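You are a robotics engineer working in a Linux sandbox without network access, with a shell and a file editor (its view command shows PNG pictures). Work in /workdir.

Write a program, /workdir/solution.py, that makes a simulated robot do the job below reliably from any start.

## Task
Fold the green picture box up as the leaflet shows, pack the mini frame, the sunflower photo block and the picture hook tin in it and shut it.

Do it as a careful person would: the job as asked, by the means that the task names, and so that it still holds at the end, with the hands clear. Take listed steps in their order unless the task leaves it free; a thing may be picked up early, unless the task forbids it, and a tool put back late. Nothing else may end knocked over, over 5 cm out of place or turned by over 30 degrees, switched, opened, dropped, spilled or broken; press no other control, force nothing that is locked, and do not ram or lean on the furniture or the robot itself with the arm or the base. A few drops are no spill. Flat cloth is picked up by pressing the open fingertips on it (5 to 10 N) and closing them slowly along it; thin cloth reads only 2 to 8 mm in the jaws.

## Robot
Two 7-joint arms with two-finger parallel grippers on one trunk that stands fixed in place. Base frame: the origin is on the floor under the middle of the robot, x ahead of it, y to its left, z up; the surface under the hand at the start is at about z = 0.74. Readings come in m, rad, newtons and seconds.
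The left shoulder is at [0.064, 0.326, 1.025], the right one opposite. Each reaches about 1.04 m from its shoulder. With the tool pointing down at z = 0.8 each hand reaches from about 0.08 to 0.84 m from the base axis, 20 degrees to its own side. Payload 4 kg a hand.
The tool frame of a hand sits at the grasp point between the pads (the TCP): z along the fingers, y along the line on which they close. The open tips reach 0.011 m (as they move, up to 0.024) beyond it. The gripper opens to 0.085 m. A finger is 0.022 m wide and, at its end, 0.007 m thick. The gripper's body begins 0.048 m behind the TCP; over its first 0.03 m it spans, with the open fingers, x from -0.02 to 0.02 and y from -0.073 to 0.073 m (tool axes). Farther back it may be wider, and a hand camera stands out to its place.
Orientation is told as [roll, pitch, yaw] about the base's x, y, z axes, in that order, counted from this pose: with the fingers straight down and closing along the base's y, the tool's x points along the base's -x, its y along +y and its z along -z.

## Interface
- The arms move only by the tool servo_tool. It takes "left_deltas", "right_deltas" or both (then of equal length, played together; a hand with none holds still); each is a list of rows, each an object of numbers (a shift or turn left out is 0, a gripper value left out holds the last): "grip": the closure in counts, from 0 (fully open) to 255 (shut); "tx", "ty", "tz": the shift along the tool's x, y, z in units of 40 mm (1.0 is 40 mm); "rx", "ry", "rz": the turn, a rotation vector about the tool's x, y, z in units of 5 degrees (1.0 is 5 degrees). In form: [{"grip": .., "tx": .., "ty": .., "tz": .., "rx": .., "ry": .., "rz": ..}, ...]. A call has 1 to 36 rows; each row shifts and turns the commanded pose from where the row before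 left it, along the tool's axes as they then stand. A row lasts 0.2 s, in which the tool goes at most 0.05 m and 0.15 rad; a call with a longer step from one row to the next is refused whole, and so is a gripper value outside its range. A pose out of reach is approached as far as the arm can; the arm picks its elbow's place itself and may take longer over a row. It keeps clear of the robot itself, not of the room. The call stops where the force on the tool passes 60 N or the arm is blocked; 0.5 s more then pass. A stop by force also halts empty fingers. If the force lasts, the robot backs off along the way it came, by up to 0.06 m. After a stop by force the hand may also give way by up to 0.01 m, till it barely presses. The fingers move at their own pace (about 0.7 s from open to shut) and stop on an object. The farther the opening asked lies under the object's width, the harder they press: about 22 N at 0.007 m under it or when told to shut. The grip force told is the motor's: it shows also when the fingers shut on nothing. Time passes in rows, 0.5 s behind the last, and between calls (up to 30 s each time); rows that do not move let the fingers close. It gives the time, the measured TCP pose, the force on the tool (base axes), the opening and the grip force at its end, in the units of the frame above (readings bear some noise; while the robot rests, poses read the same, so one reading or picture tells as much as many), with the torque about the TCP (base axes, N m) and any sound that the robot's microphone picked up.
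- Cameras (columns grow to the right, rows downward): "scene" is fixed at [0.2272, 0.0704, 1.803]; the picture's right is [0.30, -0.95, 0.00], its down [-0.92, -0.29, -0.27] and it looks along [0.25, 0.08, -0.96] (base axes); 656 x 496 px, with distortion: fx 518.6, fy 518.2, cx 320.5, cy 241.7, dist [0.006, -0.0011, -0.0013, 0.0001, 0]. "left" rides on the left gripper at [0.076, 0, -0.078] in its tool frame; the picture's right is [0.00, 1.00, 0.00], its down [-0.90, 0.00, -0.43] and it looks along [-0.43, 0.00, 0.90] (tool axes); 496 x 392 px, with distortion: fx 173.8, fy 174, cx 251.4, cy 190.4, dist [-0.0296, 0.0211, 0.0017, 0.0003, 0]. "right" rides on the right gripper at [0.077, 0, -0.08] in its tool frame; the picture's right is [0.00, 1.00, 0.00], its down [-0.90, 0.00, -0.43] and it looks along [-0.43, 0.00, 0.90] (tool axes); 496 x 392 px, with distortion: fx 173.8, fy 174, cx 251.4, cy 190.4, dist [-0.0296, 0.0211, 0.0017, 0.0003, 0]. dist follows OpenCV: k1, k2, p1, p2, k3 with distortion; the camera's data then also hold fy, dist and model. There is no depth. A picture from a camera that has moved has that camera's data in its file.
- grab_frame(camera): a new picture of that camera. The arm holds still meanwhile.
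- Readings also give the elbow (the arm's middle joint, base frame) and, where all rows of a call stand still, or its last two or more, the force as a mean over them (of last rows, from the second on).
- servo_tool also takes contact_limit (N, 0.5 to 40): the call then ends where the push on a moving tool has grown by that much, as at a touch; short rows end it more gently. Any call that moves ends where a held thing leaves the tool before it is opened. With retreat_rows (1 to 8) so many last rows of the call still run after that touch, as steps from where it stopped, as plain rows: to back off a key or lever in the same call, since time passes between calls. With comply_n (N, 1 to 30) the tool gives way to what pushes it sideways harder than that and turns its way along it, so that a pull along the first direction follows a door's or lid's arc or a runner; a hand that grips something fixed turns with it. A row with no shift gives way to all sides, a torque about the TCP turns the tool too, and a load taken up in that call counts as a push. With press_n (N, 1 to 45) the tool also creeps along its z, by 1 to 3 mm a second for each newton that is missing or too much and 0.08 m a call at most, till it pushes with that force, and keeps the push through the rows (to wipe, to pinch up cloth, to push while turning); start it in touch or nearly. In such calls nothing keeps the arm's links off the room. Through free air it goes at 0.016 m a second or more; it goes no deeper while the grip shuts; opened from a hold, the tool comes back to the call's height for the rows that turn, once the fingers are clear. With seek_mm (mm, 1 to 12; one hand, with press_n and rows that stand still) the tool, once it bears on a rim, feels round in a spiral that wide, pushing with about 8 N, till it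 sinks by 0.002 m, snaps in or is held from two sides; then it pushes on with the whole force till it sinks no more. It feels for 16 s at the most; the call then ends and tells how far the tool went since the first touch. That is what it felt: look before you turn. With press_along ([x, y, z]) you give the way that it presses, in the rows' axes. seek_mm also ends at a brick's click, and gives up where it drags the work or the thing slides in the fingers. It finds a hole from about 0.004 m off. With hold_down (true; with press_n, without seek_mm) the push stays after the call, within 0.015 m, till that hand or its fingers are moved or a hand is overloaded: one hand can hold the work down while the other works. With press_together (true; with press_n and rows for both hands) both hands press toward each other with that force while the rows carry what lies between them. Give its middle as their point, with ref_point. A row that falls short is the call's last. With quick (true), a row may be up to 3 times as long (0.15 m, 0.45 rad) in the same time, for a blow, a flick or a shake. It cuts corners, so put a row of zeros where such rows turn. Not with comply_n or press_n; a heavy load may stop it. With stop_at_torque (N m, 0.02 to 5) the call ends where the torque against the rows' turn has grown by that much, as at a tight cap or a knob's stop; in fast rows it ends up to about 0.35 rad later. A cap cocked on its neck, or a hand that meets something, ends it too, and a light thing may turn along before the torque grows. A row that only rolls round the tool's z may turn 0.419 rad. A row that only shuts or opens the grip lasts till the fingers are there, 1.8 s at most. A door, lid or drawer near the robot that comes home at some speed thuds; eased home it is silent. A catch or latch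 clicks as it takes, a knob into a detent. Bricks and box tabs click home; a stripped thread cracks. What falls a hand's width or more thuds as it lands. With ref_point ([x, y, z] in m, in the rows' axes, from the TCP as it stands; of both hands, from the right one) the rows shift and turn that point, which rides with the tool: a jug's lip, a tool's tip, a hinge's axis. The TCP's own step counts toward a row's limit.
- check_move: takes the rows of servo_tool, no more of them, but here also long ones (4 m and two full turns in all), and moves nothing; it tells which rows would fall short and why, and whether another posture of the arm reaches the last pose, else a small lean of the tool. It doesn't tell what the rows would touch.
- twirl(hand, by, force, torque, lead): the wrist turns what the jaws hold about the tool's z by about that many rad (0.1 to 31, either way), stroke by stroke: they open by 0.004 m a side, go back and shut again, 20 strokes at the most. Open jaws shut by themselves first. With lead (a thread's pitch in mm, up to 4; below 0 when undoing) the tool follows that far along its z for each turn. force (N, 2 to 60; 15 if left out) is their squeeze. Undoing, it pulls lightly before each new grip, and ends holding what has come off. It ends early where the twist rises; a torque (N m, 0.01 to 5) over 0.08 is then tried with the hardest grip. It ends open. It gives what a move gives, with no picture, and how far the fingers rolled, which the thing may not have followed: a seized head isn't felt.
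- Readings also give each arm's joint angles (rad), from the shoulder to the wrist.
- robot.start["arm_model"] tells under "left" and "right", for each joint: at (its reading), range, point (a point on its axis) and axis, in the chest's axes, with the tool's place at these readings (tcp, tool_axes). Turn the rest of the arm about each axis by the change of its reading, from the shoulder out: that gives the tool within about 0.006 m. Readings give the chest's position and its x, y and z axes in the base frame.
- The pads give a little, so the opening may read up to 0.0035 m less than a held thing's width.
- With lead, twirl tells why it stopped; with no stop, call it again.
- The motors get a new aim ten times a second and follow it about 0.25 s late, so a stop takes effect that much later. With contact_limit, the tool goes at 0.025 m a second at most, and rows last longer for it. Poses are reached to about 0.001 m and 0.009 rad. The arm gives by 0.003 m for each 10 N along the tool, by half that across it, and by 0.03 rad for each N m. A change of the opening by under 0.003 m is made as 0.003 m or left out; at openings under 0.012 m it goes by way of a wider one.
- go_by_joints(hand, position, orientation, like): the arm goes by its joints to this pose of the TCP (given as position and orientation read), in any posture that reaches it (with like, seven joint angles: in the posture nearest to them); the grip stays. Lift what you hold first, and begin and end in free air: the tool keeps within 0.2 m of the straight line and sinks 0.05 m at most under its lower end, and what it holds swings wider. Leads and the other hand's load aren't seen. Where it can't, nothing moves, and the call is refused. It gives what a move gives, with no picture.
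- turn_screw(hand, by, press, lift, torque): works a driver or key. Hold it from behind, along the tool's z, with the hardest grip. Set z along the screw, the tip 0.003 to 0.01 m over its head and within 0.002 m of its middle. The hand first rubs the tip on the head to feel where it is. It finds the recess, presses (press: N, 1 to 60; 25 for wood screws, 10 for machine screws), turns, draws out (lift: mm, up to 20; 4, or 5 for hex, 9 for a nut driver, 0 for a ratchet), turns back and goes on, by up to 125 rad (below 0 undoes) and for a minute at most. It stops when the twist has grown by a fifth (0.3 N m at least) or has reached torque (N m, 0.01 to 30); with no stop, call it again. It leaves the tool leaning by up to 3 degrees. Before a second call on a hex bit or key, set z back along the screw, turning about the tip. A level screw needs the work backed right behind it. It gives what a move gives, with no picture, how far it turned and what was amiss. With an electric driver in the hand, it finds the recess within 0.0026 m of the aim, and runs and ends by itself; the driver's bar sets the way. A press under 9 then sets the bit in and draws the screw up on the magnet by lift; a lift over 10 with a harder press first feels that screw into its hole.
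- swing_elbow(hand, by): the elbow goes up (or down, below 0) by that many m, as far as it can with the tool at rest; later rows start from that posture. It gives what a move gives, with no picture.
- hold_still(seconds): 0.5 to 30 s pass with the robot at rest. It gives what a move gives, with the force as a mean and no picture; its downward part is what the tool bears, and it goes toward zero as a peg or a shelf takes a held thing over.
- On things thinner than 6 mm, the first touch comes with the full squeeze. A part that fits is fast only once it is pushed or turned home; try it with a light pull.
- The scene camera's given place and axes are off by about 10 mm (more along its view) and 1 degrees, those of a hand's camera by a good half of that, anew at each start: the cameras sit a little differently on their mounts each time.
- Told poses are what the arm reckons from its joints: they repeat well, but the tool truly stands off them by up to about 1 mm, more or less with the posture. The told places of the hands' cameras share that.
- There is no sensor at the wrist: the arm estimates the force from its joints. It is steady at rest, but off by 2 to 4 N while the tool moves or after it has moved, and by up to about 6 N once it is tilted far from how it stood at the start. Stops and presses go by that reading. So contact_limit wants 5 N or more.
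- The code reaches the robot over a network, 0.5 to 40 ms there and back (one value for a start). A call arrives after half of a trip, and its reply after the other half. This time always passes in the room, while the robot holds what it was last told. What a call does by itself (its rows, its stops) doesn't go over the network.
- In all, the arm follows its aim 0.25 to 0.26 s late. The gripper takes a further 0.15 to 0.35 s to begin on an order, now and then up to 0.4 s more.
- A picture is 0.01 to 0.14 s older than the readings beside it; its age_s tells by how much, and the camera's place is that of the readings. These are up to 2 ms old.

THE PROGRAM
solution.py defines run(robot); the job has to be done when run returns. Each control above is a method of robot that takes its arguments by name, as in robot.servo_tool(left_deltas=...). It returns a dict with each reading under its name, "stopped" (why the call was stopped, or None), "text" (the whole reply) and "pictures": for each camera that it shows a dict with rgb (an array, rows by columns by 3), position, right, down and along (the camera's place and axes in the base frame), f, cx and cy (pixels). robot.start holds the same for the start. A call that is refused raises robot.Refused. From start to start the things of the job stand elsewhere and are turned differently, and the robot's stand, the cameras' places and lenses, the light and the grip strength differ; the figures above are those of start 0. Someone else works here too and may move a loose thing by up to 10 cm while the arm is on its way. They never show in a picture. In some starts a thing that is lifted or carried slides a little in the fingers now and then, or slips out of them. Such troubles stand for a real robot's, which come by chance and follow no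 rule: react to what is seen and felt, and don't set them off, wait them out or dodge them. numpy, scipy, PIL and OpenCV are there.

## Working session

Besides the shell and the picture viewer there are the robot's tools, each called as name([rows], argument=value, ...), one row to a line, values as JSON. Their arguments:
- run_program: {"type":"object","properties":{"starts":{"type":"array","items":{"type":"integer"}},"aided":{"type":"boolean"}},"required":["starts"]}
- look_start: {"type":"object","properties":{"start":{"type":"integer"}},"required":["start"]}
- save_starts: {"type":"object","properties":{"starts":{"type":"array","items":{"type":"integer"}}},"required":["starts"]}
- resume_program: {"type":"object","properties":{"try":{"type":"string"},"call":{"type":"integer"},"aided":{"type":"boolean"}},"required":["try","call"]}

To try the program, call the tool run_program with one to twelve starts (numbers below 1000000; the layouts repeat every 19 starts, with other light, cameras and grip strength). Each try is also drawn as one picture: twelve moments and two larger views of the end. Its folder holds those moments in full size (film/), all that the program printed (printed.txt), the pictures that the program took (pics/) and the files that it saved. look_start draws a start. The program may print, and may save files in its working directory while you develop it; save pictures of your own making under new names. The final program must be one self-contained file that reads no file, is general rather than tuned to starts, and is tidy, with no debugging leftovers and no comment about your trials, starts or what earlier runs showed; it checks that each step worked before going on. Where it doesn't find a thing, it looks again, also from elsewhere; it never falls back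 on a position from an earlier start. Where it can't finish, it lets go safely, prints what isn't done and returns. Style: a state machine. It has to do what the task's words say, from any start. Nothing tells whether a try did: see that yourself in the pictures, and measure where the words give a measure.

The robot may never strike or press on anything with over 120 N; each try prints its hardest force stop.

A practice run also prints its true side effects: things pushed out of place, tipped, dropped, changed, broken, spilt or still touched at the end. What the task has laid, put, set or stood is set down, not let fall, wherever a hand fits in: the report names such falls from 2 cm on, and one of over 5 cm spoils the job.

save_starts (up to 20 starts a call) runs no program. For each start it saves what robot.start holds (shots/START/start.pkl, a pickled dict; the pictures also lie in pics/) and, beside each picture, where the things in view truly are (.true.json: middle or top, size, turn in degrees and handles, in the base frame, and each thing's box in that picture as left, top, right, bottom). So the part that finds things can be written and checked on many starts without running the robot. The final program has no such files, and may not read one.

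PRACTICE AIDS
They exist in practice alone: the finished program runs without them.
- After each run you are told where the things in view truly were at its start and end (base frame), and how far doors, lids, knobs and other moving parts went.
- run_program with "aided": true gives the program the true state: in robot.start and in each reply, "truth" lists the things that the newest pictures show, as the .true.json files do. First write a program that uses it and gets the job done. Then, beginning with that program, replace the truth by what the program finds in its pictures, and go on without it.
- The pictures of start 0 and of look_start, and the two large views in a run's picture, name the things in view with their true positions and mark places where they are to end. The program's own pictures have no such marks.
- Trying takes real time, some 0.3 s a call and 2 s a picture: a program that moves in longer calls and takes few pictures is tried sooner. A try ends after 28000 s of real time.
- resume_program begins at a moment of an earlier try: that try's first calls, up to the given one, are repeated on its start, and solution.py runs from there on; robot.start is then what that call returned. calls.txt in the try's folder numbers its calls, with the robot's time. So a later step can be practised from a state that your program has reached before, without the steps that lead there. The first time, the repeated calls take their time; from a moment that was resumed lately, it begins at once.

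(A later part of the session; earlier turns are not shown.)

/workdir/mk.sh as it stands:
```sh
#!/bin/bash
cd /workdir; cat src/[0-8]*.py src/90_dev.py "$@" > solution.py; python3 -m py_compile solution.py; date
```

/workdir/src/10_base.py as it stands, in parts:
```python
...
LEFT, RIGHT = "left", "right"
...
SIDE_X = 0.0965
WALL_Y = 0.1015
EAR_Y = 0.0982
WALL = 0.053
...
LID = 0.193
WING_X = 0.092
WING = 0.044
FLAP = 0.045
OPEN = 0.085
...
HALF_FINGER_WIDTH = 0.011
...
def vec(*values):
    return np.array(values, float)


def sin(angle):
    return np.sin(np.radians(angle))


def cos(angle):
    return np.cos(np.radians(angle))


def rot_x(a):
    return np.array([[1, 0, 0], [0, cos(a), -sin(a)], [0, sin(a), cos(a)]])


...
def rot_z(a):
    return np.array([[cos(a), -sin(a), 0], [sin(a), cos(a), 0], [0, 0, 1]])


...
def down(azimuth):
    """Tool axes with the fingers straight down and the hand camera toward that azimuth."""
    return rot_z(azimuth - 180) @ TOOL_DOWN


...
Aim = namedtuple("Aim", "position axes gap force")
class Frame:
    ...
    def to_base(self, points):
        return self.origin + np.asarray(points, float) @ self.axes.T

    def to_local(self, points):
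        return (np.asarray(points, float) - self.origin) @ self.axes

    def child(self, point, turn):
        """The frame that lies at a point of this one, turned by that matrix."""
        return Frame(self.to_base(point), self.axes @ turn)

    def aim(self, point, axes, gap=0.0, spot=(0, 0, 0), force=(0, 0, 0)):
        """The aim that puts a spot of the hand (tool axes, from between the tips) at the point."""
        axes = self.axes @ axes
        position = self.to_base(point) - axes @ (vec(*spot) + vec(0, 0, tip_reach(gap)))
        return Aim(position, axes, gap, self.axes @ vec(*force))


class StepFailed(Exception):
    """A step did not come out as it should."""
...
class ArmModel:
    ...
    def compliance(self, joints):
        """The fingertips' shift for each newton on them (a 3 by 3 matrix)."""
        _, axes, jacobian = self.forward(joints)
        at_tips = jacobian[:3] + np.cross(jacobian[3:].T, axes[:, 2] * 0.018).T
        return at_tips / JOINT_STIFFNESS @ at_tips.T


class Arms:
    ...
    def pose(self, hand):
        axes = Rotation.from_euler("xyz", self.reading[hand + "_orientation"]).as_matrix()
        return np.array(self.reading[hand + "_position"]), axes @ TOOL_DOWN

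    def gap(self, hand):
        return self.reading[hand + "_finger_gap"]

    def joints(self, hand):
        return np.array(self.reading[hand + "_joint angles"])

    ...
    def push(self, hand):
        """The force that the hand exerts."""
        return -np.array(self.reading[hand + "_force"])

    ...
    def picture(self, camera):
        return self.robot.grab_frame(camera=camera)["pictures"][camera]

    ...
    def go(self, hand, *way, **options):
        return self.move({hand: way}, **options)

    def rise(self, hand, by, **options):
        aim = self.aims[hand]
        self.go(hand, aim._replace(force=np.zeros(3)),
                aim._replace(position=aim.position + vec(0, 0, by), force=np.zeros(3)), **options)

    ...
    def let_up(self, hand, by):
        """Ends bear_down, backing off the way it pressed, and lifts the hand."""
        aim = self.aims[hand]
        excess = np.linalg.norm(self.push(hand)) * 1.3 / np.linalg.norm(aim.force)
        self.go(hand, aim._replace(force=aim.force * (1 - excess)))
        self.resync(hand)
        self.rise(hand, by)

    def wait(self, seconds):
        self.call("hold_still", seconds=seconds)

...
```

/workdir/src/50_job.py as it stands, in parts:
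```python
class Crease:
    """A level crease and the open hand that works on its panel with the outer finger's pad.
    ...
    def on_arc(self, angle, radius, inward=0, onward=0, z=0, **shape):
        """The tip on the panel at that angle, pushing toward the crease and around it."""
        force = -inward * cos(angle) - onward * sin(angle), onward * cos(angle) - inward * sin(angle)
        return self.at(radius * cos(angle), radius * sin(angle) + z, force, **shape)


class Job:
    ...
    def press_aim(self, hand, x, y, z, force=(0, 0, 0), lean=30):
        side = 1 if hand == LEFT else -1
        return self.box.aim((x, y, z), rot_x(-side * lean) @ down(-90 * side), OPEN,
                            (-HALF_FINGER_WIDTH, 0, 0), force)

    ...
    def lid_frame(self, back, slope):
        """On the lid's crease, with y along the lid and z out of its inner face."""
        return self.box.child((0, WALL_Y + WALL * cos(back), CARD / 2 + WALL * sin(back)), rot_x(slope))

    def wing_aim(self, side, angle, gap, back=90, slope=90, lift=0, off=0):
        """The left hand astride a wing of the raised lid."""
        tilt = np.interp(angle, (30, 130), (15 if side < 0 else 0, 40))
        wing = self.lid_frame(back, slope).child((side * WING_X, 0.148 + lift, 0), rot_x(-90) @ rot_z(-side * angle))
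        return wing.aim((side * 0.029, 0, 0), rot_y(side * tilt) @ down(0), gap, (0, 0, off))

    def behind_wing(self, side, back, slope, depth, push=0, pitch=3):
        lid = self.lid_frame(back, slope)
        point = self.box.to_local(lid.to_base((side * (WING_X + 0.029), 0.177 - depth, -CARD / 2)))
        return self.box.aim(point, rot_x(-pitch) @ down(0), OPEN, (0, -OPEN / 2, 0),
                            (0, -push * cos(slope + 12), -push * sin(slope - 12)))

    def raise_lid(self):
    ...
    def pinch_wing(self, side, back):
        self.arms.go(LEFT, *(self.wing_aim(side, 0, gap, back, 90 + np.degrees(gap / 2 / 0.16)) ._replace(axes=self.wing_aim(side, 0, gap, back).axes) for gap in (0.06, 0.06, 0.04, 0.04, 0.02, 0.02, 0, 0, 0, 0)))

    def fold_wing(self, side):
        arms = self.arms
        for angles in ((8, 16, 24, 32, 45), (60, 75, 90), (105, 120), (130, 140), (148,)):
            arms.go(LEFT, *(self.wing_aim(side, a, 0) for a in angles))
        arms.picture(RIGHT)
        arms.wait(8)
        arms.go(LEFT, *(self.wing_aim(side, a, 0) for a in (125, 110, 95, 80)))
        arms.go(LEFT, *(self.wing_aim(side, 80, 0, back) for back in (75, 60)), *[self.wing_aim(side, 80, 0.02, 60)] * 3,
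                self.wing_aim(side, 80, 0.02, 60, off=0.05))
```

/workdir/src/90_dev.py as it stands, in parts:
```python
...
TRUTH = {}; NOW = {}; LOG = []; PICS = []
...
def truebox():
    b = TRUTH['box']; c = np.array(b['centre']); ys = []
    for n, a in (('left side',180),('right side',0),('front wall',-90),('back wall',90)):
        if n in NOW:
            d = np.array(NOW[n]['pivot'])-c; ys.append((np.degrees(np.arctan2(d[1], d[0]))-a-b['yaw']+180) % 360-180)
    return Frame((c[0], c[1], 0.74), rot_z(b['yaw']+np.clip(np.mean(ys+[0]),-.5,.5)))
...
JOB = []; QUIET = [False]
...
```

View /workdir/tmp/a.png

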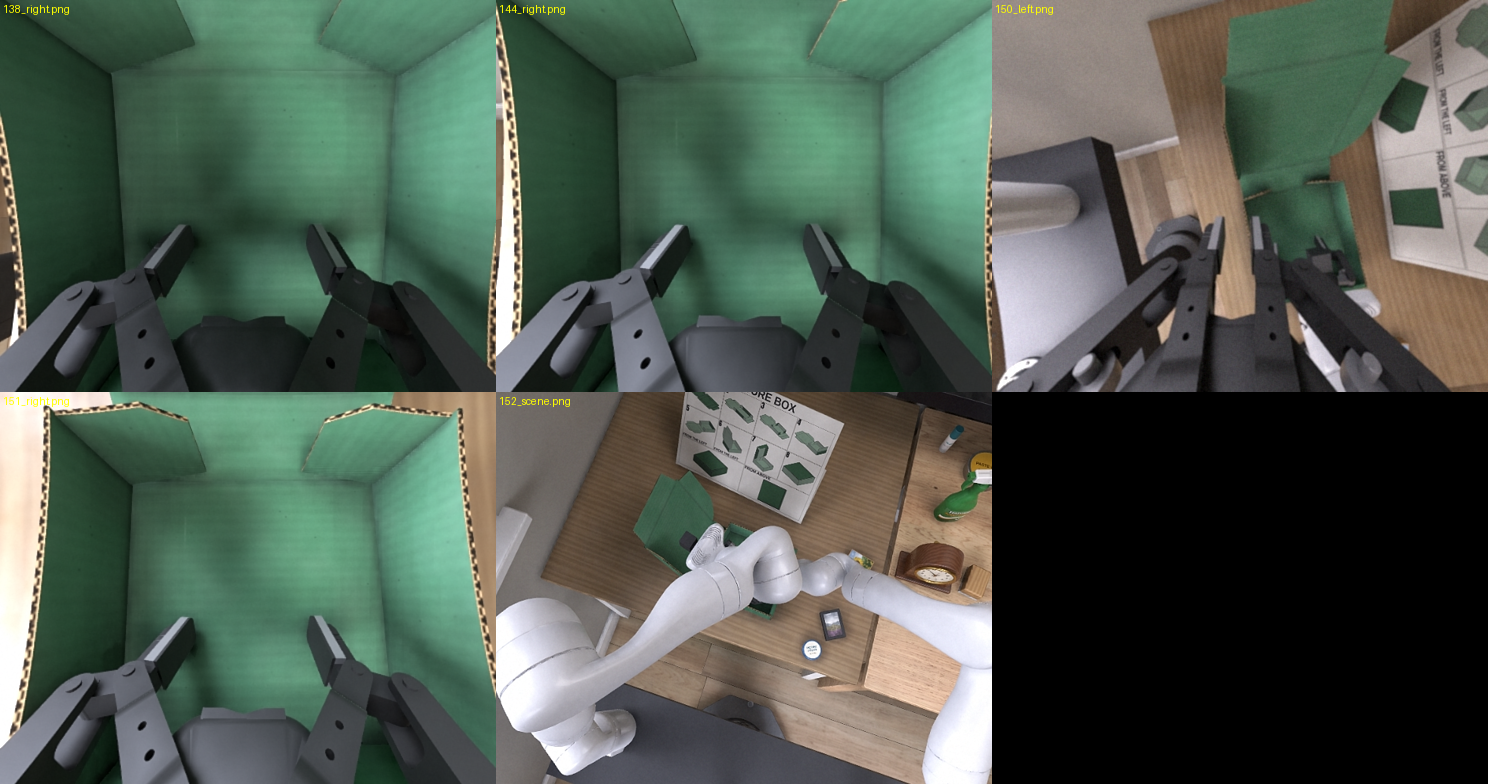

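```bash
cd /workdir && cat > dev/x.py <<'E'
def experiment(robot):
    j = Job(robot); JOB.append(j); a = j.arms; j.box = box = truebox()
    for side, top in ((1, 150), (-1, 170)):
        def at(angle, z=0.022, radius=0.042, end=1):
            off = 0.0015 + 0.011 * abs(cos(angle)) + 0.011 * abs(sin(angle))
            p = side * (SIDE_X - radius * sin(angle) + off * cos(angle)), end * (EAR_Y + radius * cos(angle) + off * sin(angle)), z
            return box.aim(p, rot_x(-end * 12) @ down(90), 0.0)
        a.go(LEFT, at(60, 0.09), at(60), *map(at, (75, 90, 105, 120, 130)))
        for x in range(140, top + 1, 10): a.go(LEFT, at(x))
        a.picture('right')
        a.wait(8)
        a.go(LEFT, *map(at, (130, 110, 90, 70)), at(70, 0.09))
        a.wait(3)
E
./mk.sh dev/x.py
```

```text
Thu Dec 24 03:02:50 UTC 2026
```

resume_program(try="027_start0", call=95, aided=true)

```text
start 0: the program ran to its end; ended at 305 s after 16 calls; force stops 0; side effects: picture box is still touched; picture: runs/030_start0/film.png
truly, at the start (base frame, m): green picture box middle [0.552, 0.218, 0.741], turned -10.0 degrees; mini frame middle [0.479, -0.131, 0.748], turned -62.0 degrees; green picture box inside top [0.553, 0.22, 0.743], turned -10.0 degrees; sunflower photo block middle [0.664, -0.159, 0.748], turned -14.0 degrees; picture hook tin middle [0.409, -0.04, 0.748], turned -66.0 degrees; green picture box left side middle [0.431, 0.24, 0.741], turned to 0.0 degrees (shut 90.0, open 0.0); green picture box left back ear middle [0.454, 0.366, 0.741], turned to 0.0 degrees (shut 90.0, open 0.0); green picture box back wall middle [0.575, 0.344, 0.741], turned to -0.0 degrees (shut 90.0, open 0.0); green picture box left front ear middle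 [0.408, 0.115, 0.741], turned to -0.0 degrees (shut 90.0, open 0.0); green picture box front wall middle [0.529, 0.092, 0.741], turned to -0.0 degrees (shut 90.0, open 0.0); green picture box wall top middle [0.524, 0.062, 0.741], turned to -0.0 degrees (shut 90.0, open 0.0); green picture box right side middle [0.673, 0.196, 0.741], turned to 0.0 degrees (shut 90.0, open 0.0); green picture box left lid wing middle [0.487, 0.489, 0.741], turned to 0.0 degrees (shut 90.0, open 0.0); green picture box inner wall middle [0.518, 0.033, 0.741], turned to 0.0 degrees (shut 90.0, open 0.0); green picture box right back ear middle [0.696, 0.321, 0.741], turned to 0.0 degrees (shut 90.0, open 0.0); green picture box lid middle [0.598, 0.465, 0.741], turned to 0.0 degrees (shut 90.0, open 0.0)
truly, at the end (base frame, m): green picture box middle [0.54, 0.132, 0.741], turned -5.0 degrees; mini frame middle [0.479, -0.131, 0.748], turned -62.0 degrees; green picture box inside top [0.54, 0.134, 0.743], turned -5.0 degrees; sunflower photo block middle [0.664, -0.159, 0.748], turned -14.0 degrees; picture hook tin middle [0.397, -0.093, 0.748], turned -65.0 degrees; green picture box inner wall middle [0.531, 0.038, 0.77], turned to 99.5 degrees (shut 90.0, open 0.0); green picture box front wall middle [0.53, 0.031, 0.768], turned to 89.6 degrees (shut 90.0, open 0.0); green picture box wall top middle [0.53, 0.034, 0.795], turned to 79.6 degrees (shut 90.0, open 0.0); green picture box left side middle [0.443, 0.141, 0.768], turned to 88.7 degrees (shut 90.0, open 0.0); green picture box left back ear middle [0.48, 0.231, 0.769], turned to 101.1 degrees (shut 90.0, open 0.0); green picture box left front ear middle [0.463, 0.041, 0.769], turned to 89.6 degrees (shut 90.0,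 open 0.0); green picture box right side middle [0.636, 0.123, 0.768], turned to 88.7 degrees (shut 90.0, open 0.0); green picture box back wall middle [0.551, 0.26, 0.741], turned to 0.1 degrees (shut 90.0, open 0.0); green picture box right back ear middle [0.616, 0.225, 0.769], turned to 86.9 degrees (shut 90.0, open 0.0); green picture box left lid wing middle [0.451, 0.396, 0.742], turned to 0.2 degrees (shut 90.0, open 0.0); green picture box lid middle [0.563, 0.382, 0.742], turned to -0.1 degrees (shut 90.0, open 0.0)
truly, parts that move: green picture box left side turns from 90 (shut) to 0 (open) degrees: 0 at the start, 0 to 88.8 on the way, 88.7 at the end; green picture box left back ear turns from 90 (shut) to 0 (open) degrees: 0 at the start, 0 to 169.6 on the way, 101.1 at the end; green picture box back wall turns from 90 (shut) to 0 (open) degrees: -0 at the start, -0 to 0.1 on the way, 0.1 at the end; green picture box left front ear turns from 90 (shut) to 0 (open) degrees: -0 at the start, -0 to 89.6 on the way, 89.6 at the end; green picture box front wall turns from 90 (shut) to 0 (open) degrees: -0 at the start, -0 to 89.6 on the way, 89.6 at the end; green picture box wall top turns from 90 (shut) to 0 (open) degrees: -0 at the start, -0 to 79.6 on the way, 79.6 at the end; green picture box right side turns from 90 (shut) to 0 (open) degrees: 0 at the start, 0 to 88.8 on the way, 88.7 at the end; green picture box left lid wing turns from 90 (shut) to 0 (open) degrees: 0 at the start, 0 to 0.2 on the way, 0.2 at the end
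1 268s experiment:542 box=0.540,0.133,0.741,-5,0 Ls=89 Rs=89 LB=73 RB=124 fw=90 wt=80 iw=100 |l 53.2,84.8,21.5 F0,-1,-3 g0.0
2 270s experiment:543 RB=134 |l 57.3,78.2,21.0 F2,-1,1 g0.0
3 271s experiment:543 RB=147 |l 62.1,70.9,21.4 F0,-3,2 g0.0
4 pic right experiment:544 LF=90
5 279s wait:297 
6 281s experiment:546 RB=87 |l 63.0,127.6,89.7 F1,-1,-1 g0.0
7 284s wait:297 
8 287s experiment:542 LB=123 |l -52.4,84.6,21.3 F0,-1,-1 g0.0
9 288s experiment:543 LB=133 |l -55.9,77.4,21.7 F-1,-0,-1 g0.0
10 289s experiment:543 LB=145 |l -60.7,71.5,20.9 F1,-1,-0 g0.0
11 289s experiment:543 LB=157 |l -67.5,64.8,21.5 F0,-1,0 g0.0
12 291s experiment:543 LB=170 |l -75.5,59.7,20.4 F-2,-1,-1 g0.0
13 pic right experiment:544 
14 299s wait:297 box=0.540,0.132,0.741,-5,0 
15 301s experiment:546 LB=101 |l -61.9,128.5,89.3 F-1,-1,-0 g0.0
16 305s wait:297
```

```bash
cd /workdir && python3 - <<'E'
s=open('src/50_job.py').read()
s=s.replace("tilt = np.interp(angle, (30, 130), (15 if side < 0 else 0, 40))","tilt = np.interp(angle, (30, 125), (15 if side < 0 else 0, 50))").replace("(side * 0.029, 0, 0)","(side * 0.031, 0, 0)")
s=s.replace("for angles in ((8, 16, 24, 32, 45), (60, 75, 90), (105, 120), (130, 140), (148,)):","for angles in ((8, 16, 24, 32, 45, 60, 75, 90, 105, 120), (130, 135), (143,)):")
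s=s.replace("""        arms.go(LEFT, *(self.wing_aim(side, a, 0) for a in (125, 110, 95, 80)))
        arms.go(LEFT, *(self.wing_aim(side, 80, 0, back) for back in (75, 60)), *[self.wing_aim(side, 80, 0.02, 60)] * 3,
                self.wing_aim(side, 80, 0.02, 60, off=0.05))
""","""        arms.go(LEFT, *(self.wing_aim(side, a, 0) for a in (125, 110, 95, 84)))
        arms.go(LEFT, *(self.wing_aim(side, 84, 0, back) for back in (75, 60, 50)), *[self.wing_aim(side, 84, 0.02, 50)] * 3,
                self.wing_aim(side, 84, 0.02, 50, off=0.06), self.wing_aim(side, 84, 0.02, 50, lift=0.07, off=0.06))

    def fold_flap(self, top):
        arms = self.arms

        def at(back, slope, gap=0.0, lift=0):
            point = self.box.to_local(self.lid_frame(back, slope).to_base((0, LID, 0)))
            return self.box.aim(point + vec(0, 0, 0.02 + lift), down(0), gap)

        arms.go(LEFT, at(48, 90, OPEN, 0.05), at(48, 90, OPEN, 0.005), *[at(48, 90, 0.04)] * 2, *[at(48, 90)] * 4)
        arms.go(LEFT, *(at(0.53 * slope, slope) for slope in range(82, 40, -8)))
        arms.go(LEFT, *(at(0.53 * slope, slope) for slope in range(34, 1, -8)))
        crease = Crease(self.box.child((0, WALL_Y + WALL + LID, 0), rot_z(90)), LEFT, -1, FLAP)
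        arms.go(LEFT, *(crease.at(-0.003, 0.028, pitch=0, gap=gap) for gap in (0.01, 0.02, 0.03, 0.04, 0.05, 0.06, 0.07, OPEN, OPEN)))
        for angles in ((105, 120, 135), (145,), (top,)):
            arms.go(LEFT, *(crease.on_arc(a, 0.034, 0, 5, 0.003) for a in angles))
        arms.wait(8)
        arms.go(LEFT, *(crease.on_arc(a, 0.034) for a in (135, 110, 90, 70)), crease.at(0.012, 0.06), crease.at(0.012, 0.12), crease.at(0.012, 0.2), crease.at(0, 0.27))
""")
open('src/50_job.py','w').write(s)
E
cat > dev/x.py <<'E'
def experiment(robot):
    j = Job(robot); JOB.append(j); a = j.arms; j.box = box = truebox()
    a.go(LEFT, box.aim((-0.1, 0.28, 0.09), down(0), OPEN))
    j.raise_lid()
    j.fold_wing(-1)
    j.box = truebox()
    a.go(LEFT, j.wing_aim(1, 0, OPEN, 48, lift=0.11), j.wing_aim(1, 0, OPEN, 48, lift=0.01))
    a.go(LEFT, *[j.wing_aim(1, 0, 0.04, 48)] * 2, *[j.wing_aim(1, 0, 0, 48)] * 4)
    a.go(LEFT, *(j.wing_aim(1, 0, 0, b) for b in (60, 75, 90)))
    j.fold_wing(1)
    j.box = truebox()
    j.fold_flap(156)
    a.picture('left'); a.picture('right'); a.picture('scene')
E
./mk.sh dev/x.py
```

```text
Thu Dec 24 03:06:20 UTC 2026
```

resume_program(try="030_start0", call=110, aided=true)

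```text
start 0: the program ran to its end; ended at 326 s after 12 calls; force stops 0; side effects: picture box is still touched; picture box left dust is still touched; picture: runs/031_start0/film.png
truly, at the start (base frame, m): green picture box middle [0.552, 0.218, 0.741], turned -10.0 degrees; mini frame middle [0.479, -0.131, 0.748], turned -62.0 degrees; green picture box inside top [0.553, 0.22, 0.743], turned -10.0 degrees; sunflower photo block middle [0.664, -0.159, 0.748], turned -14.0 degrees; picture hook tin middle [0.409, -0.04, 0.748], turned -66.0 degrees; green picture box left side middle [0.431, 0.24, 0.741], turned to 0.0 degrees (shut 90.0, open 0.0); green picture box left back ear middle [0.454, 0.366, 0.741], turned to 0.0 degrees (shut 90.0, open 0.0); green picture box back wall middle [0.575, 0.344, 0.741], turned to -0.0 degrees (shut 90.0, open 0.0); green picture box left front ear middle [0.408, 0.115, 0.741], turned to -0.0 degrees (shut 90.0, open 0.0); green picture box front wall middle [0.529, 0.092, 0.741], turned to -0.0 degrees (shut 90.0, open 0.0); green picture box wall top middle [0.524, 0.062, 0.741], turned to -0.0 degrees (shut 90.0, open 0.0); green picture box right side middle [0.673, 0.196, 0.741], turned to 0.0 degrees (shut 90.0, open 0.0); green picture box left lid wing middle [0.487, 0.489, 0.741], turned to 0.0 degrees (shut 90.0, open 0.0); green picture box inner wall middle [0.518, 0.033, 0.741], turned to 0.0 degrees (shut 90.0, open 0.0); green picture box right back ear middle [0.696, 0.321, 0.741], turned to 0.0 degrees (shut 90.0, open 0.0); green picture box lid middle [0.598, 0.465, 0.741], turned to 0.0 degrees (shut 90.0, open 0.0)
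truly, at the end (base frame, m): green picture box middle [0.541, 0.131, 0.741], turned -6.0 degrees; mini frame middle [0.479, -0.131, 0.748], turned -62.0 degrees; green picture box inside top [0.541, 0.133, 0.743], turned -6.0 degrees; sunflower photo block middle [0.664, -0.159, 0.748], turned -14.0 degrees; picture hook tin middle [0.397, -0.093, 0.748], turned -65.0 degrees; green picture box left lid wing middle [0.473, 0.231, 0.89], turned to 135.5 degrees (shut 90.0, open 0.0); green picture box lid flap middle [0.55, 0.224, 1.005], turned to 0.0 degrees (shut 90.0, open 0.0); green picture box inner wall middle [0.531, 0.037, 0.77], turned to 99.5 degrees (shut 90.0, open 0.0); green picture box left side middle [0.444, 0.141, 0.768], turned to 88.7 degrees (shut 90.0, open 0.0); green picture box lid middle [0.551, 0.238, 0.888], turned to 25.0 degrees (shut 90.0, open 0.0); green picture box left front ear middle [0.463, 0.04, 0.769], turned to 89.6 degrees (shut 90.0, open 0.0); green picture box right side middle [0.637, 0.122, 0.768], turned to 88.7 degrees (shut 90.0, open 0.0); green picture box left back ear middle [0.482, 0.23, 0.769], turned to 101.0 degrees (shut 90.0, open 0.0); green picture box back wall middle [0.552, 0.241, 0.767], turned to 71.7 degrees (shut 90.0, open 0.0); green picture box right back ear middle [0.618, 0.223, 0.769], turned to 88.1 degrees (shut 90.0, open 0.0); green picture box right lid wing middle [0.664, 0.226, 0.891], turned to 0.1 degrees (shut 90.0, open 0.0)
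truly, parts that move: green picture box left side turns from 90 (shut) to 0 (open) degrees: 0 at the start, 0 to 88.8 on the way, 88.7 at the end; green picture box left back ear turns from 90 (shut) to 0 (open) degrees: 0 at the start, 0 to 169.6 on the way, 101 at the end; green picture box back wall turns from 90 (shut) to 0 (open) degrees: -0 at the start, -0 to 79.9 on the way, 71.7 at the end; green picture box left front ear turns from 90 (shut) to 0 (open) degrees: -0 at the start, -0 to 89.6 on the way, 89.6 at the end; green picture box front wall turns from 90 (shut) to 0 (open) degrees: -0 at the start, -0 to 89.6 on the way, 89.6 at the end; green picture box wall top turns from 90 (shut) to 0 (open) degrees: -0 at the start, -0 to 79.6 on the way, 79.6 at the end; green picture box right side turns from 90 (shut) to 0 (open) degrees: 0 at the start, 0 to 88.8 on the way, 88.7 at the end; green picture box left lid wing turns from 90 (shut) to 0 (open) degrees: 0 at the start, 0 to 135.5 on the way, 135.5 at the end
1 304s experiment:554 box=0.540,0.132,0.741,-5,0 Ls=89 Rs=89 LB=101 RB=87 fw=90 wt=80 iw=100 |l -100.5,280.7,89.2 F0,2,1 g84.6
2 306s raise_lid:450  |l -121.1,293.9,14.5 F-1,1,-2 g84.6
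3 308s catch_edge:350 box=0.539,0.132,0.741,-5,0  |l -120.1,290.7,1.6 F1,-12,-5 g85.4
4 310s raise_lid:459 bw=9 lid=15 |l -120.1,273.4,88.7 F3,-9,-2 g85.4
5 312s raise_lid:459 box=0.539,0.131,0.741,-5,0 bw=0 lid=52 |l -120.5,222.1,152.7 F5,-4,-5 g85.0
6 313s raise_lid:459 bw=4 lid=85 |l -119.1,115.3,171.4 F0,-1,-1 g85.0
7 316s pinch_wing:466 bw=7 lid=82 |l -121.2,155.8,157.6 F4,-0,0 g3.1
8 317s raise_lid:463 bw=32 lid=57 |l -121.2,149.0,179.2 F4,0,4 g3.1
9 318s raise_lid:463 RB=89 bw=80 lid=12 |l -121.4,105.8,203.2 F2,-2,9 g3.1
10 324s fold_wing:471 box=0.540,0.131,0.741,-6,0 bw=73 lid=24 Lw=121 |l -77.7,74.2,202.4 F12,-0,3 g4.3
11 326s fold_wing:471 bw=71 lid=26 Lw=135 |l -71.6,80.8,203.4 F12,-1,2 g4.7
12 326s fold_wing:471 box=0.541,0.131,0.741,-6,0  |l -72.2,80.6,203.7 F11,-2,2 g4.7
   >> left hand out of reach, approached as far as the arm can: row 1 (row 1: joint 6 at its end (1 is at the shoulder); short by 0.003 m and 0.07 rad) [0.679, 1.037, 0.545, 0.869, 0.042, 2.04, -2.468] 
FAILED the left hand does not reach
```

```bash
cd /workdir && python3 - <<'E'
s=open('src/50_job.py').read()
s+='''
    def press_wing(self, side, top):
        arms = self.arms

        def at(angle, slope=90, gap=0.0, lift=0):
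            lid = self.lid_frame(0.53 * slope, slope)
            point = self.box.to_local(lid.to_base((side * (WING_X + 0.031 * cos(angle)), 0.158, 0.031 * sin(angle))))
            return self.box.aim(point + vec(0, 0, lift), down(-side * angle), gap, (0, 0, -0.012))

        arms.go(LEFT, at(0, 90, OPEN, 0.11), at(0, 90, OPEN, 0.01), *[at(0, 90, 0.04)] * 2, *[at(0)] * 4)
        arms.go(LEFT, *map(at, range(7, 92, 7)))
        arms.go(LEFT, *(at(90, slope) for slope in range(82, 40, -8)))
        arms.go(LEFT, *(at(90, slope) for slope in range(34, 1, -8)))
        crease = Crease(self.box.child((side * WING_X, WALL_Y + WALL + 0.15, 0), rot_z(90 - 90 * side)), LEFT, -1, WING)
        arms.go(LEFT, *(crease.at(0, 0.028, pitch=0, gap=gap) for gap in (0.01, 0.02, 0.03, 0.04, 0.05, 0.06, 0.07, OPEN, OPEN)))
        for angles in ((105, 120, 135), (top,)):
            arms.go(LEFT, *(crease.on_arc(a, 0.034, 0, 5, 0.003) for a in angles))
        arms.wait(8)
        arms.go(LEFT, *(crease.on_arc(a, 0.034) for a in (135, 110, 90, 70)), crease.at(0.012, 0.06), crease.at(0.012, 0.12), crease.at(0.012, 0.2), crease.at(0.012, 0.3))
'''
open('src/50_job.py','w').write(s)
E
cat > dev/x.py <<'E'
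def experiment(robot):
    j = Job(robot); JOB.append(j); a = j.arms; j.box = box = truebox()
    a.aims[LEFT] = a.aims[LEFT]._replace(gap=0.0)
    a.wait(8)
    side = -1
    a.go(LEFT, *(j.wing_aim(side, x, 0) for x in (125, 110, 95, 82)))
    a.go(LEFT, *(j.wing_aim(side, 82, 0, back) for back in (75, 60, 50)), *[j.wing_aim(side, 82, 0.02, 50)] * 3,
                j.wing_aim(side, 82, 0.02, 50, off=0.06), j.wing_aim(side, 82, 0.02, 50, lift=0.07, off=0.06))
    j.box = truebox()
    j.press_wing(1, 143)
    j.box = truebox()
    j.fold_flap(156)
    a.picture('left'); a.picture('right'); a.picture('scene')
E
./mk.sh dev/x.py
```

```text
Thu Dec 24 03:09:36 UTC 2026
```

resume_program(try="031_start0", call=121, aided=true)

```text
start 0: the program ran to its end; ended at 394 s after 24 calls; force stops 0; side effects: picture box is still touched; picture: runs/032_start0/film.png
truly, at the start (base frame, m): green picture box middle [0.552, 0.218, 0.741], turned -10.0 degrees; mini frame middle [0.479, -0.131, 0.748], turned -62.0 degrees; green picture box inside top [0.553, 0.22, 0.743], turned -10.0 degrees; sunflower photo block middle [0.664, -0.159, 0.748], turned -14.0 degrees; picture hook tin middle [0.409, -0.04, 0.748], turned -66.0 degrees; green picture box left side middle [0.431, 0.24, 0.741], turned to 0.0 degrees (shut 90.0, open 0.0); green picture box left back ear middle [0.454, 0.366, 0.741], turned to 0.0 degrees (shut 90.0, open 0.0); green picture box back wall middle [0.575, 0.344, 0.741], turned to -0.0 degrees (shut 90.0, open 0.0); green picture box left front ear middle [0.408, 0.115, 0.741], turned to -0.0 degrees (shut 90.0, open 0.0); green picture box front wall middle [0.529, 0.092, 0.741], turned to -0.0 degrees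 (shut 90.0, open 0.0); green picture box wall top middle [0.524, 0.062, 0.741], turned to -0.0 degrees (shut 90.0, open 0.0); green picture box right side middle [0.673, 0.196, 0.741], turned to 0.0 degrees (shut 90.0, open 0.0); green picture box left lid wing middle [0.487, 0.489, 0.741], turned to 0.0 degrees (shut 90.0, open 0.0); green picture box inner wall middle [0.518, 0.033, 0.741], turned to 0.0 degrees (shut 90.0, open 0.0); green picture box right back ear middle [0.696, 0.321, 0.741], turned to 0.0 degrees (shut 90.0, open 0.0); green picture box lid middle [0.598, 0.465, 0.741], turned to 0.0 degrees (shut 90.0, open 0.0)
truly, at the end (base frame, m): green picture box middle [0.541, 0.13, 0.741], turned -6.0 degrees; mini frame middle [0.479, -0.131, 0.748], turned -62.0 degrees; green picture box inside top [0.541, 0.132, 0.743], turned -6.0 degrees; sunflower photo block middle [0.664, -0.159, 0.748], turned -14.0 degrees; picture hook tin middle [0.397, -0.093, 0.748], turned -65.0 degrees; green picture box inner wall middle [0.531, 0.036, 0.77], turned to 99.4 degrees (shut 90.0, open 0.0); green picture box front wall middle [0.531, 0.029, 0.768], turned to 89.6 degrees (shut 90.0, open 0.0); green picture box wall top middle [0.531, 0.032, 0.795], turned to 79.7 degrees (shut 90.0, open 0.0); green picture box left side middle [0.444, 0.14, 0.768], turned to 88.7 degrees (shut 90.0, open 0.0); green picture box left front ear middle [0.463, 0.039, 0.769], turned to 89.6 degrees (shut 90.0, open 0.0); green picture box right side middle [0.637, 0.121, 0.768], turned to 88.7 degrees (shut 90.0, open 0.0); green picture box right front ear middle [0.598, 0.026, 0.769], turned to 89.6 degrees (shut 90.0, open 0.0); green picture box left back ear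 middle [0.482, 0.229, 0.769], turned to 101.0 degrees (shut 90.0, open 0.0); green picture box right back ear middle [0.618, 0.223, 0.769], turned to 86.9 degrees (shut 90.0, open 0.0); green picture box back wall middle [0.553, 0.258, 0.741], turned to 0.1 degrees (shut 90.0, open 0.0); green picture box lid middle [0.565, 0.38, 0.747], turned to 3.2 degrees (shut 90.0, open 0.0)
truly, parts that move: green picture box left side turns from 90 (shut) to 0 (open) degrees: 0 at the start, 0 to 88.7 on the way, 88.7 at the end; green picture box left back ear turns from 90 (shut) to 0 (open) degrees: 0 at the start, 0 to 101.1 on the way, 101 at the end; green picture box back wall turns from 90 (shut) to 0 (open) degrees: -0 at the start, -0 to 79.9 on the way, 0.1 at the end; green picture box left front ear turns from 90 (shut) to 0 (open) degrees: -0 at the start, -0 to 89.6 on the way, 89.6 at the end; green picture box front wall turns from 90 (shut) to 0 (open) degrees: -0 at the start, -0 to 89.6 on the way, 89.6 at the end; green picture box wall top turns from 90 (shut) to 0 (open) degrees: -0 at the start, -0 to 79.7 on the way, 79.7 at the end; green picture box right side turns from 90 (shut) to 0 (open) degrees: 0 at the start, 0 to 88.7 on the way, 88.7 at the end; green picture box left lid wing turns from 90 (shut) to 0 (open) degrees: 0 at the start, 0 to 135.2 on the way, 79.8 at the end
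1 334s wait:297 box=0.541,0.131,0.741,-6,0 Ls=89 Rs=89 LF=90 LB=101 fw=90 wt=80 iw=100 bw=71 lid=26 Lw=135
2 337s experiment:576 bw=74 lid=22 Lw=83 |l -95.6,69.8,203.0 F2,-2,-0 g3.1
3 340s experiment:577 RB=87 bw=32 lid=32 Lw=80 |l -99.3,72.2,309.7 F1,1,-2 g19.9
4 345s press_wing:503  |l 125.1,136.3,183.0 F3,1,-2 g0.0
5 348s press_wing:504  |l 93.7,105.4,183.9 F2,1,2 g0.0
6 350s press_wing:505 lid=23 |l 94.6,246.1,134.2 F2,-0,-1 g0.0
7 352s press_wing:506 lid=7 |l 93.5,309.5,22.4 F-1,1,-1 g0.0
8 355s press_wing:508  |l 50.8,302.9,24.0 F2,0,-1 g85.0
9 356s press_wing:510 lid=6 |l 23.1,302.7,22.0 F0,0,-2 g85.0
10 356s press_wing:510 lid=5 |l 20.2,302.6,18.8 F1,1,-1 g85.0
11 365s wait:297 
12 368s press_wing:512 bw=0 |l 66.1,304.2,297.6 F1,-1,0 g85.0
13 373s fold_flap:485  |l 1.9,136.4,250.9 F1,-0,1 g0.0
14 374s fold_flap:486  |l 2.3,293.0,166.8 F1,-0,-1 g0.0
15 377s fold_flap:487  |l 0.6,345.3,27.0 F-0,-1,1 g0.0
16 379s fold_flap:489  |l -0.6,300.3,24.9 F-0,0,-2 g85.0
17 380s fold_flap:491  |l -0.7,275.6,24.4 F2,-2,-1 g85.0
18 381s fold_flap:491  |l -1.6,272.5,20.0 F-0,-2,-0 g85.0
19 382s fold_flap:491 box=0.541,0.130,0.741,-6,0 lid=3 |l -1.5,271.0,14.5 F0,-1,-1 g85.0
20 390s wait:297 
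21 394s fold_flap:493  |l 3.3,305.6,268.8 F1,-0,-1 g85.0
22 pic left experiment:583 RF=90
23 pic right experiment:583 
24 pic scene experiment:583
```

```bash
cd /workdir && python3 - <<'E'
s=open('src/50_job.py').read()
s=s.replace("""        arms.go(LEFT, at(48, 90, OPEN, 0.05), at(48, 90, OPEN, 0.005), *[at(48, 90, 0.04)] * 2, *[at(48, 90)] * 4)
        arms.go(LEFT, *(at(0.53 * slope, slope) for slope in range(82, 40, -8)))
""","""        b, l = NOW['back wall']['now'], TRUTH['lid']['now']
        arms.go(LEFT, at(b, b + l, OPEN, 0.06), at(b, b + l, OPEN, -0.003), *[at(b, b + l, 0.04)] * 2, *[at(b, b + l)] * 4)
        if arms.gap(LEFT) < 0.001: raise StepFailed('missed')
        arms.go(LEFT, *(at(0.53 * slope, slope) for slope in np.linspace(b + l, 42, 5)))
""")
open('src/50_job.py','w').write(s)
E
cat > dev/x.py <<'E'
def experiment(robot):
    j = Job(robot); JOB.append(j); a = j.arms; j.box = box = truebox()
    first = j.behind_wing(1, 25, 52, 0.015)
    a.go(LEFT, first._replace(position=first.position + vec(0, 0, 0.14)), first, *(j.behind_wing(1, s / 2, s, 0.018) for s in (60, 68, 76, 84, 90)))
    j.pinch_wing(1, 45)
    if a.gap(LEFT) < 0.001: raise StepFailed('missed')
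    a.go(LEFT, *(j.wing_aim(1, 0, 0, b) for b in (60, 75, 90)))
    j.fold_wing(1)
    j.box = truebox()
    j.fold_flap(156)
    a.picture('left'); a.picture('right'); a.picture('scene')
E
./mk.sh dev/x.py
```

```text
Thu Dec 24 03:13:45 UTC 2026
```

resume_program(try="032_start0", call=124, aided=true)

```text
start 0: the program ran to its end; ended at 396 s after 22 calls; force stops 0; side effects: picture box is still touched; picture: runs/033_start0/film.png
truly, at the start (base frame, m): green picture box middle [0.552, 0.218, 0.741], turned -10.0 degrees; mini frame middle [0.479, -0.131, 0.748], turned -62.0 degrees; green picture box inside top [0.553, 0.22, 0.743], turned -10.0 degrees; sunflower photo block middle [0.664, -0.159, 0.748], turned -14.0 degrees; picture hook tin middle [0.409, -0.04, 0.748], turned -66.0 degrees; green picture box left side middle [0.431, 0.24, 0.741], turned to 0.0 degrees (shut 90.0, open 0.0); green picture box left back ear middle [0.454, 0.366, 0.741], turned to 0.0 degrees (shut 90.0, open 0.0); green picture box back wall middle [0.575, 0.344, 0.741], turned to -0.0 degrees (shut 90.0, open 0.0); green picture box left front ear middle [0.408, 0.115, 0.741], turned to -0.0 degrees (shut 90.0, open 0.0); green picture box front wall middle [0.529, 0.092, 0.741], turned to -0.0 degrees (shut 90.0, open 0.0); green picture box wall top middle [0.524, 0.062, 0.741], turned to -0.0 degrees (shut 90.0, open 0.0); green picture box right side middle [0.673, 0.196, 0.741], turned to 0.0 degrees (shut 90.0, open 0.0); green picture box left lid wing middle [0.487, 0.489, 0.741], turned to 0.0 degrees (shut 90.0, open 0.0); green picture box inner wall middle [0.518, 0.033, 0.741], turned to 0.0 degrees (shut 90.0,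 open 0.0); green picture box right back ear middle [0.696, 0.321, 0.741], turned to 0.0 degrees (shut 90.0, open 0.0); green picture box lid middle [0.598, 0.465, 0.741], turned to 0.0 degrees (shut 90.0, open 0.0)
truly, at the end (base frame, m): green picture box middle [0.539, 0.13, 0.741], turned -5.0 degrees; mini frame middle [0.479, -0.131, 0.748], turned -62.0 degrees; green picture box inside top [0.54, 0.132, 0.743], turned -5.0 degrees; sunflower photo block middle [0.664, -0.159, 0.748], turned -14.0 degrees; picture hook tin middle [0.397, -0.093, 0.748], turned -65.0 degrees; green picture box inner wall middle [0.531, 0.036, 0.77], turned to 99.4 degrees (shut 90.0, open 0.0); green picture box front wall middle [0.53, 0.029, 0.768], turned to 89.6 degrees (shut 90.0, open 0.0); green picture box wall top middle [0.53, 0.032, 0.795], turned to 79.7 degrees (shut 90.0, open 0.0); green picture box left side middle [0.443, 0.139, 0.768], turned to 88.7 degrees (shut 90.0, open 0.0); green picture box left front ear middle [0.463, 0.039, 0.769], turned to 89.6 degrees (shut 90.0, open 0.0); green picture box right side middle [0.636, 0.121, 0.768], turned to 88.7 degrees (shut 90.0, open 0.0); green picture box right front ear middle [0.598, 0.026, 0.769], turned to 89.6 degrees (shut 90.0, open 0.0); green picture box left back ear middle [0.48, 0.229, 0.769], turned to 101.0 degrees (shut 90.0, open 0.0); green picture box right back ear middle [0.616, 0.223, 0.769], turned to 86.9 degrees (shut 90.0, open 0.0); green picture box back wall middle [0.551, 0.258, 0.741], turned to 0.1 degrees (shut 90.0, open 0.0); green picture box lid flap middle [0.572, 0.475, 0.765], turned to 93.6 degrees (shut 90.0, open 0.0)
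truly, parts that move: green picture box left side turns from 90 (shut) to 0 (open) degrees: 0 at the start, 0 to 88.7 on the way, 88.7 at the end; green picture box left back ear turns from 90 (shut) to 0 (open) degrees: 0 at the start, 0 to 101 on the way, 101 at the end; green picture box back wall turns from 90 (shut) to 0 (open) degrees: -0 at the start, -0 to 78.5 on the way, 0.1 at the end; green picture box left front ear turns from 90 (shut) to 0 (open) degrees: -0 at the start, -0 to 89.6 on the way, 89.6 at the end; green picture box front wall turns from 90 (shut) to 0 (open) degrees: -0 at the start, -0 to 89.6 on the way, 89.6 at the end; green picture box wall top turns from 90 (shut) to 0 (open) degrees: -0 at the start, -0 to 79.7 on the way, 79.7 at the end; green picture box right side turns from 90 (shut) to 0 (open) degrees: 0 at the start, 0 to 88.7 on the way, 88.7 at the end; green picture box left lid wing turns from 90 (shut) to 0 (open) degrees: 0 at the start, 0 to 135.2 on the way, 79.8 at the end
1 345s experiment:576 box=0.541,0.131,0.741,-6,0 Ls=89 Rs=89 LF=90 LB=101 RB=87 fw=90 wt=80 iw=100 bw=46 |l 121.5,98.3,200.0 F1,-1,-1 g85.0
2 347s pinch_wing:466  |l 123.2,139.0,186.3 F-2,2,-1 g2.7
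3 348s experiment:579 RB=89 bw=78 |l 123.6,103.9,199.9 F2,-3,2 g3.5
4 354s fold_wing:471 bw=71 lid=26 Rw=119 |l 78.6,74.7,201.3 F-5,-0,3 g3.9
5 355s fold_wing:471 bw=70 Rw=134 |l 73.0,80.6,202.4 F-7,-1,3 g4.3
6 356s fold_wing:471 box=0.540,0.131,0.741,-6,0 Rw=140 fl=-6 |l 71.8,84.9,203.3 F-7,-0,-1 g4.3
7 pic right fold_wing:472 
8 365s wait:297 box=0.540,0.131,0.741,-5,0 
9 367s fold_wing:474 bw=72 lid=24 Rw=84 fl=-1 |l 95.4,70.7,201.1 F6,-0,-0 g3.1
10 371s fold_wing:475 RB=87 bw=35 lid=33 |l 99.3,74.6,312.3 F1,0,0 g19.9
11 376s fold_flap:486 fl=20 |l -0.5,216.3,230.0 F1,0,1 g3.1
12 377s fold_flap:488 bw=21 lid=22 fl=46 |l 0.2,292.5,170.4 F0,2,-1 g3.1
13 380s fold_flap:489 lid=3 Lw=80 Rw=83 fl=87 |l -0.2,347.2,29.6 F-0,1,-3 g3.1
14 382s fold_flap:491 fl=90 |l -1.1,304.8,28.0 F1,-7,-2 g85.0
15 383s fold_flap:493 box=0.540,0.130,0.741,-5,0 lid=-0 fl=137 |l -1.3,279.8,26.6 F0,-4,-2 g85.0
16 384s fold_flap:493 fl=146 |l -1.6,276.0,23.0 F1,-3,-1 g85.0
17 384s fold_flap:493 fl=157 |l -1.9,272.5,17.4 F1,-2,-3 g85.0
18 393s wait:297 box=0.539,0.130,0.741,-5,0 
19 396s fold_flap:495 bw=0 fl=94 |l -0.1,304.5,272.2 F-0,-0,-0 g85.0
20 pic left experiment:583 RF=90
21 pic right experiment:583 
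22 pic scene experiment:583
```

```bash
cd /workdir && cat > dev/x.py <<'E'
def experiment(robot):
    j = Job(robot); JOB.append(j); a = j.arms; j.box = box = truebox()
    def at(back, slope, gap=0.0, lift=0, side=1):
        point = box.to_local(j.lid_frame(back, slope).to_base((side * (WING_X + 0.002), 0.15, 0.028)))
        return box.aim(point + vec(0, 0, lift), down(90), gap, (0, 0, -0.012))
    a.go(LEFT, at(0, 2, 0.03, 0.05), at(0, 2, 0.03), *[at(0, 2)] * 4)
    a.go(LEFT, *(at(0.5 * s, s) for s in range(10, 91, 8)))
    a.go(LEFT, *(at(b, 100) for b in (55, 70, 85)))
    a.wait(5)
    a.go(LEFT, at(65, 90), at(45, 80), *[at(40, 72)] * 2, *[at(40, 72, 0.025)] * 3, at(40, 72, 0.025, 0.07))
    a.picture('left')
    F = a.push(RIGHT); p, ax = a.pose(RIGHT); a.aims[RIGHT] = Aim(p, ax, OPEN, F*0.6); a.commanded[RIGHT] = (p + a.models[RIGHT].compliance(a.joints(RIGHT))@F*0.6, ax)
    a.let_up(RIGHT, 0.07)
    j.box = box = truebox()
    a.go(RIGHT, j.press_aim(RIGHT, 0, -0.135, 0.075), j.press_aim(RIGHT, 0, -0.135, 0.02), j.press_aim(RIGHT, 0, -0.1235, 0.02))
    def rod(y, z, f=(0, 0)):
        return box.aim((0, WALL_Y + y, z), down(90), OPEN, (-HALF_FINGER_WIDTH, 0, 0), (0, *f))
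    def lean(y, z, l):
        return box.aim((0, WALL_Y + y, z), rot_x(-l) @ down(90), OPEN, (-HALF_FINGER_WIDTH, 0, 0))
    a.go(LEFT, rod(0.16, 0.28), rod(0.16, 0.18), rod(0.05, 0.2), lean(0.05, 0.18, 20), lean(0.05, 0.035, 20))
    for y in (0.03, 0.015, 0.002): a.go(LEFT, lean(y, 0.04, 20), step=0.008)
    a.picture('right')
    for y, z in ((0.002, 0.056), (-0.005, 0.066), (-0.012, 0.067), (-0.02, 0.066), (-0.03, 0.065)): a.go(LEFT, lean(y, z, 20 if y > -0.01 else 0), step=0.005)
    a.picture('right')
    for y, z in ((-0.045, 0.064), (-0.06, 0.061), (-0.08, 0.056), (-0.1, 0.054)): a.go(LEFT, lean(y, z, 0), step=0.005)
    a.picture('right')
    a.wait(8)
    a.rise(LEFT, 0.1)
    a.wait(3)
    a.picture('left'); a.picture('right'); a.picture('scene')
E
./mk.sh dev/x.py
```

```text
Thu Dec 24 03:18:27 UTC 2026
```

resume_program(try="033_start0", call=143, aided=true)

```text
start 0: the program ran to its end; ended at 453 s after 31 calls; force stops 0; side effects: none; picture: runs/034_start0/film.png
truly, at the start (base frame, m): green picture box middle [0.552, 0.218, 0.741], turned -10.0 degrees; mini frame middle [0.479, -0.131, 0.748], turned -62.0 degrees; green picture box inside top [0.553, 0.22, 0.743], turned -10.0 degrees; sunflower photo block middle [0.664, -0.159, 0.748], turned -14.0 degrees; picture hook tin middle [0.409, -0.04, 0.748], turned -66.0 degrees; green picture box left side middle [0.431, 0.24, 0.741], turned to 0.0 degrees (shut 90.0, open 0.0); green picture box left back ear middle [0.454, 0.366, 0.741], turned to 0.0 degrees (shut 90.0, open 0.0); green picture box back wall middle [0.575, 0.344, 0.741], turned to -0.0 degrees (shut 90.0, open 0.0); green picture box left front ear middle [0.408, 0.115, 0.741], turned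 to -0.0 degrees (shut 90.0, open 0.0); green picture box front wall middle [0.529, 0.092, 0.741], turned to -0.0 degrees (shut 90.0, open 0.0); green picture box wall top middle [0.524, 0.062, 0.741], turned to -0.0 degrees (shut 90.0, open 0.0); green picture box right side middle [0.673, 0.196, 0.741], turned to 0.0 degrees (shut 90.0, open 0.0); green picture box left lid wing middle [0.487, 0.489, 0.741], turned to 0.0 degrees (shut 90.0, open 0.0); green picture box inner wall middle [0.518, 0.033, 0.741], turned to 0.0 degrees (shut 90.0, open 0.0); green picture box right back ear middle [0.696, 0.321, 0.741], turned to 0.0 degrees (shut 90.0, open 0.0); green picture box lid middle [0.598, 0.465, 0.741], turned to 0.0 degrees (shut 90.0, open 0.0)
truly, at the end (base frame, m): green picture box middle [0.542, 0.133, 0.741], turned -6.0 degrees; mini frame middle [0.479, -0.131, 0.748], turned -62.0 degrees; green picture box inside top [0.542, 0.135, 0.743], turned -6.0 degrees; sunflower photo block middle [0.664, -0.159, 0.748], turned -14.0 degrees; picture hook tin middle [0.397, -0.093, 0.748], turned -65.0 degrees; green picture box front wall middle [0.532, 0.032, 0.768], turned to 89.6 degrees (shut 90.0, open 0.0); green picture box inner wall middle [0.533, 0.039, 0.77], turned to 99.4 degrees (shut 90.0, open 0.0); green picture box wall top middle [0.533, 0.035, 0.795], turned to 79.7 degrees (shut 90.0, open 0.0); green picture box left side middle [0.445, 0.142, 0.768], turned to 88.7 degrees (shut 90.0, open 0.0); green picture box right side middle [0.639, 0.124, 0.768], turned to 88.7 degrees (shut 90.0, open 0.0); green picture box left back ear middle [0.483, 0.232, 0.769], turned to 100.9 degrees (shut 90.0, open 0.0); green picture box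 right back ear middle [0.619, 0.226, 0.769], turned to 86.8 degrees (shut 90.0, open 0.0); green picture box back wall middle [0.554, 0.26, 0.745], turned to 7.0 degrees (shut 90.0, open 0.0); green picture box lid middle [0.566, 0.381, 0.766], turned to 3.5 degrees (shut 90.0, open 0.0); green picture box left lid wing middle [0.471, 0.39, 0.787], turned to 79.8 degrees (shut 90.0, open 0.0); green picture box right lid wing middle [0.66, 0.372, 0.787], turned to 82.8 degrees (shut 90.0, open 0.0)
truly, parts that move: green picture box left side turns from 90 (shut) to 0 (open) degrees: 0 at the start, 0 to 88.7 on the way, 88.7 at the end; green picture box left back ear turns from 90 (shut) to 0 (open) degrees: 0 at the start, 0 to 101 on the way, 100.9 at the end; green picture box back wall turns from 90 (shut) to 0 (open) degrees: -0 at the start, -0 to 78.5 on the way, 7 at the end; green picture box left front ear turns from 90 (shut) to 0 (open) degrees: -0 at the start, -0 to 89.6 on the way, 89.6 at the end; green picture box front wall turns from 90 (shut) to 0 (open) degrees: -0 at the start, -0 to 89.6 on the way, 89.6 at the end; green picture box wall top turns from 90 (shut) to 0 (open) degrees: -0 at the start, -0 to 79.7 on the way, 79.7 at the end; green picture box right side turns from 90 (shut) to 0 (open) degrees: 0 at the start, 0 to 88.7 on the way, 88.7 at the end; green picture box left lid wing turns from 90 (shut) to 0 (open) degrees: 0 at the start, 0 to 135.2 on the way, 79.8 at the end
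1 401s experiment:578 box=0.539,0.130,0.741,-5,0 Ls=89 Rs=89 LF=90 LB=101 RB=87 fw=90 wt=80 iw=99 Rw=90 fl=94 |l 93.4,303.0,21.5 F-1,-2,-0 g2.7
2 404s experiment:579 lid=46 Rw=88 fl=54 |l 94.2,119.0,180.9 F-3,-7,-6 g3.1
3 405s experiment:580 box=0.539,0.130,0.741,-6,0 bw=63 lid=34 fl=47 |l 93.8,60.4,189.3 F-3,-6,-8 g3.1
4 411s wait:297 
5 414s experiment:582 bw=6 lid=4 Rw=83 |l 91.9,162.6,244.7 F-0,0,0 g25.0
6 pic left experiment:583 RF=90
7 416s let_up:292 box=0.542,0.133,0.741,-6,0  |r 2.2,-4.6,13.5 F-1,1,1 g85.0
8 417s let_up:294  |r 2.5,-5.3,83.1 F-2,0,0 g85.0
9 419s experiment:587  |r 0.8,-114.6,25.3 F-2,-1,1 g85.0
10 424s experiment:592 Lw=80 |l -1.5,161.5,31.4 F1,-0,-1 g85.0
11 426s experiment:593  |l -2.0,141.2,35.3 F1,-2,-0 g85.0
12 427s experiment:593  |l -1.4,127.2,35.7 F2,0,-2 g85.0
13 428s experiment:593  |l -1.2,114.2,35.8 F2,-1,0 g85.0
14 pic right experiment:594 
15 429s experiment:595  |l -1.4,113.6,52.2 F-0,-0,-1 g85.0
16 430s experiment:595  |l -1.6,106.9,62.2 F-0,-0,-0 g85.0
17 432s experiment:595  |l -0.8,100.7,66.6 F2,0,0 g85.0
18 433s experiment:595  |l -1.2,92.8,65.5 F1,-2,0 g85.0
19 434s experiment:595  |l -1.3,82.9,64.6 F1,-1,-1 g85.0
20 pic right experiment:596 
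21 435s experiment:597  |l -1.9,67.8,63.4 F1,-1,-2 g85.0
22 436s experiment:597  |l -1.0,53.0,61.0 F2,0,-0 g85.0
23 438s experiment:597  |l -1.2,32.5,55.8 F2,-2,0 g85.0
24 439s experiment:597  |l -1.4,13.0,53.9 F2,-1,-0 g85.0
25 pic right experiment:598 
26 448s wait:297 
27 449s experiment:600  |l -1.9,13.0,154.8 F1,-1,-1 g85.0
28 453s wait:297 
29 pic left experiment:602 
30 pic right experiment:602 
31 pic scene experiment:602
```

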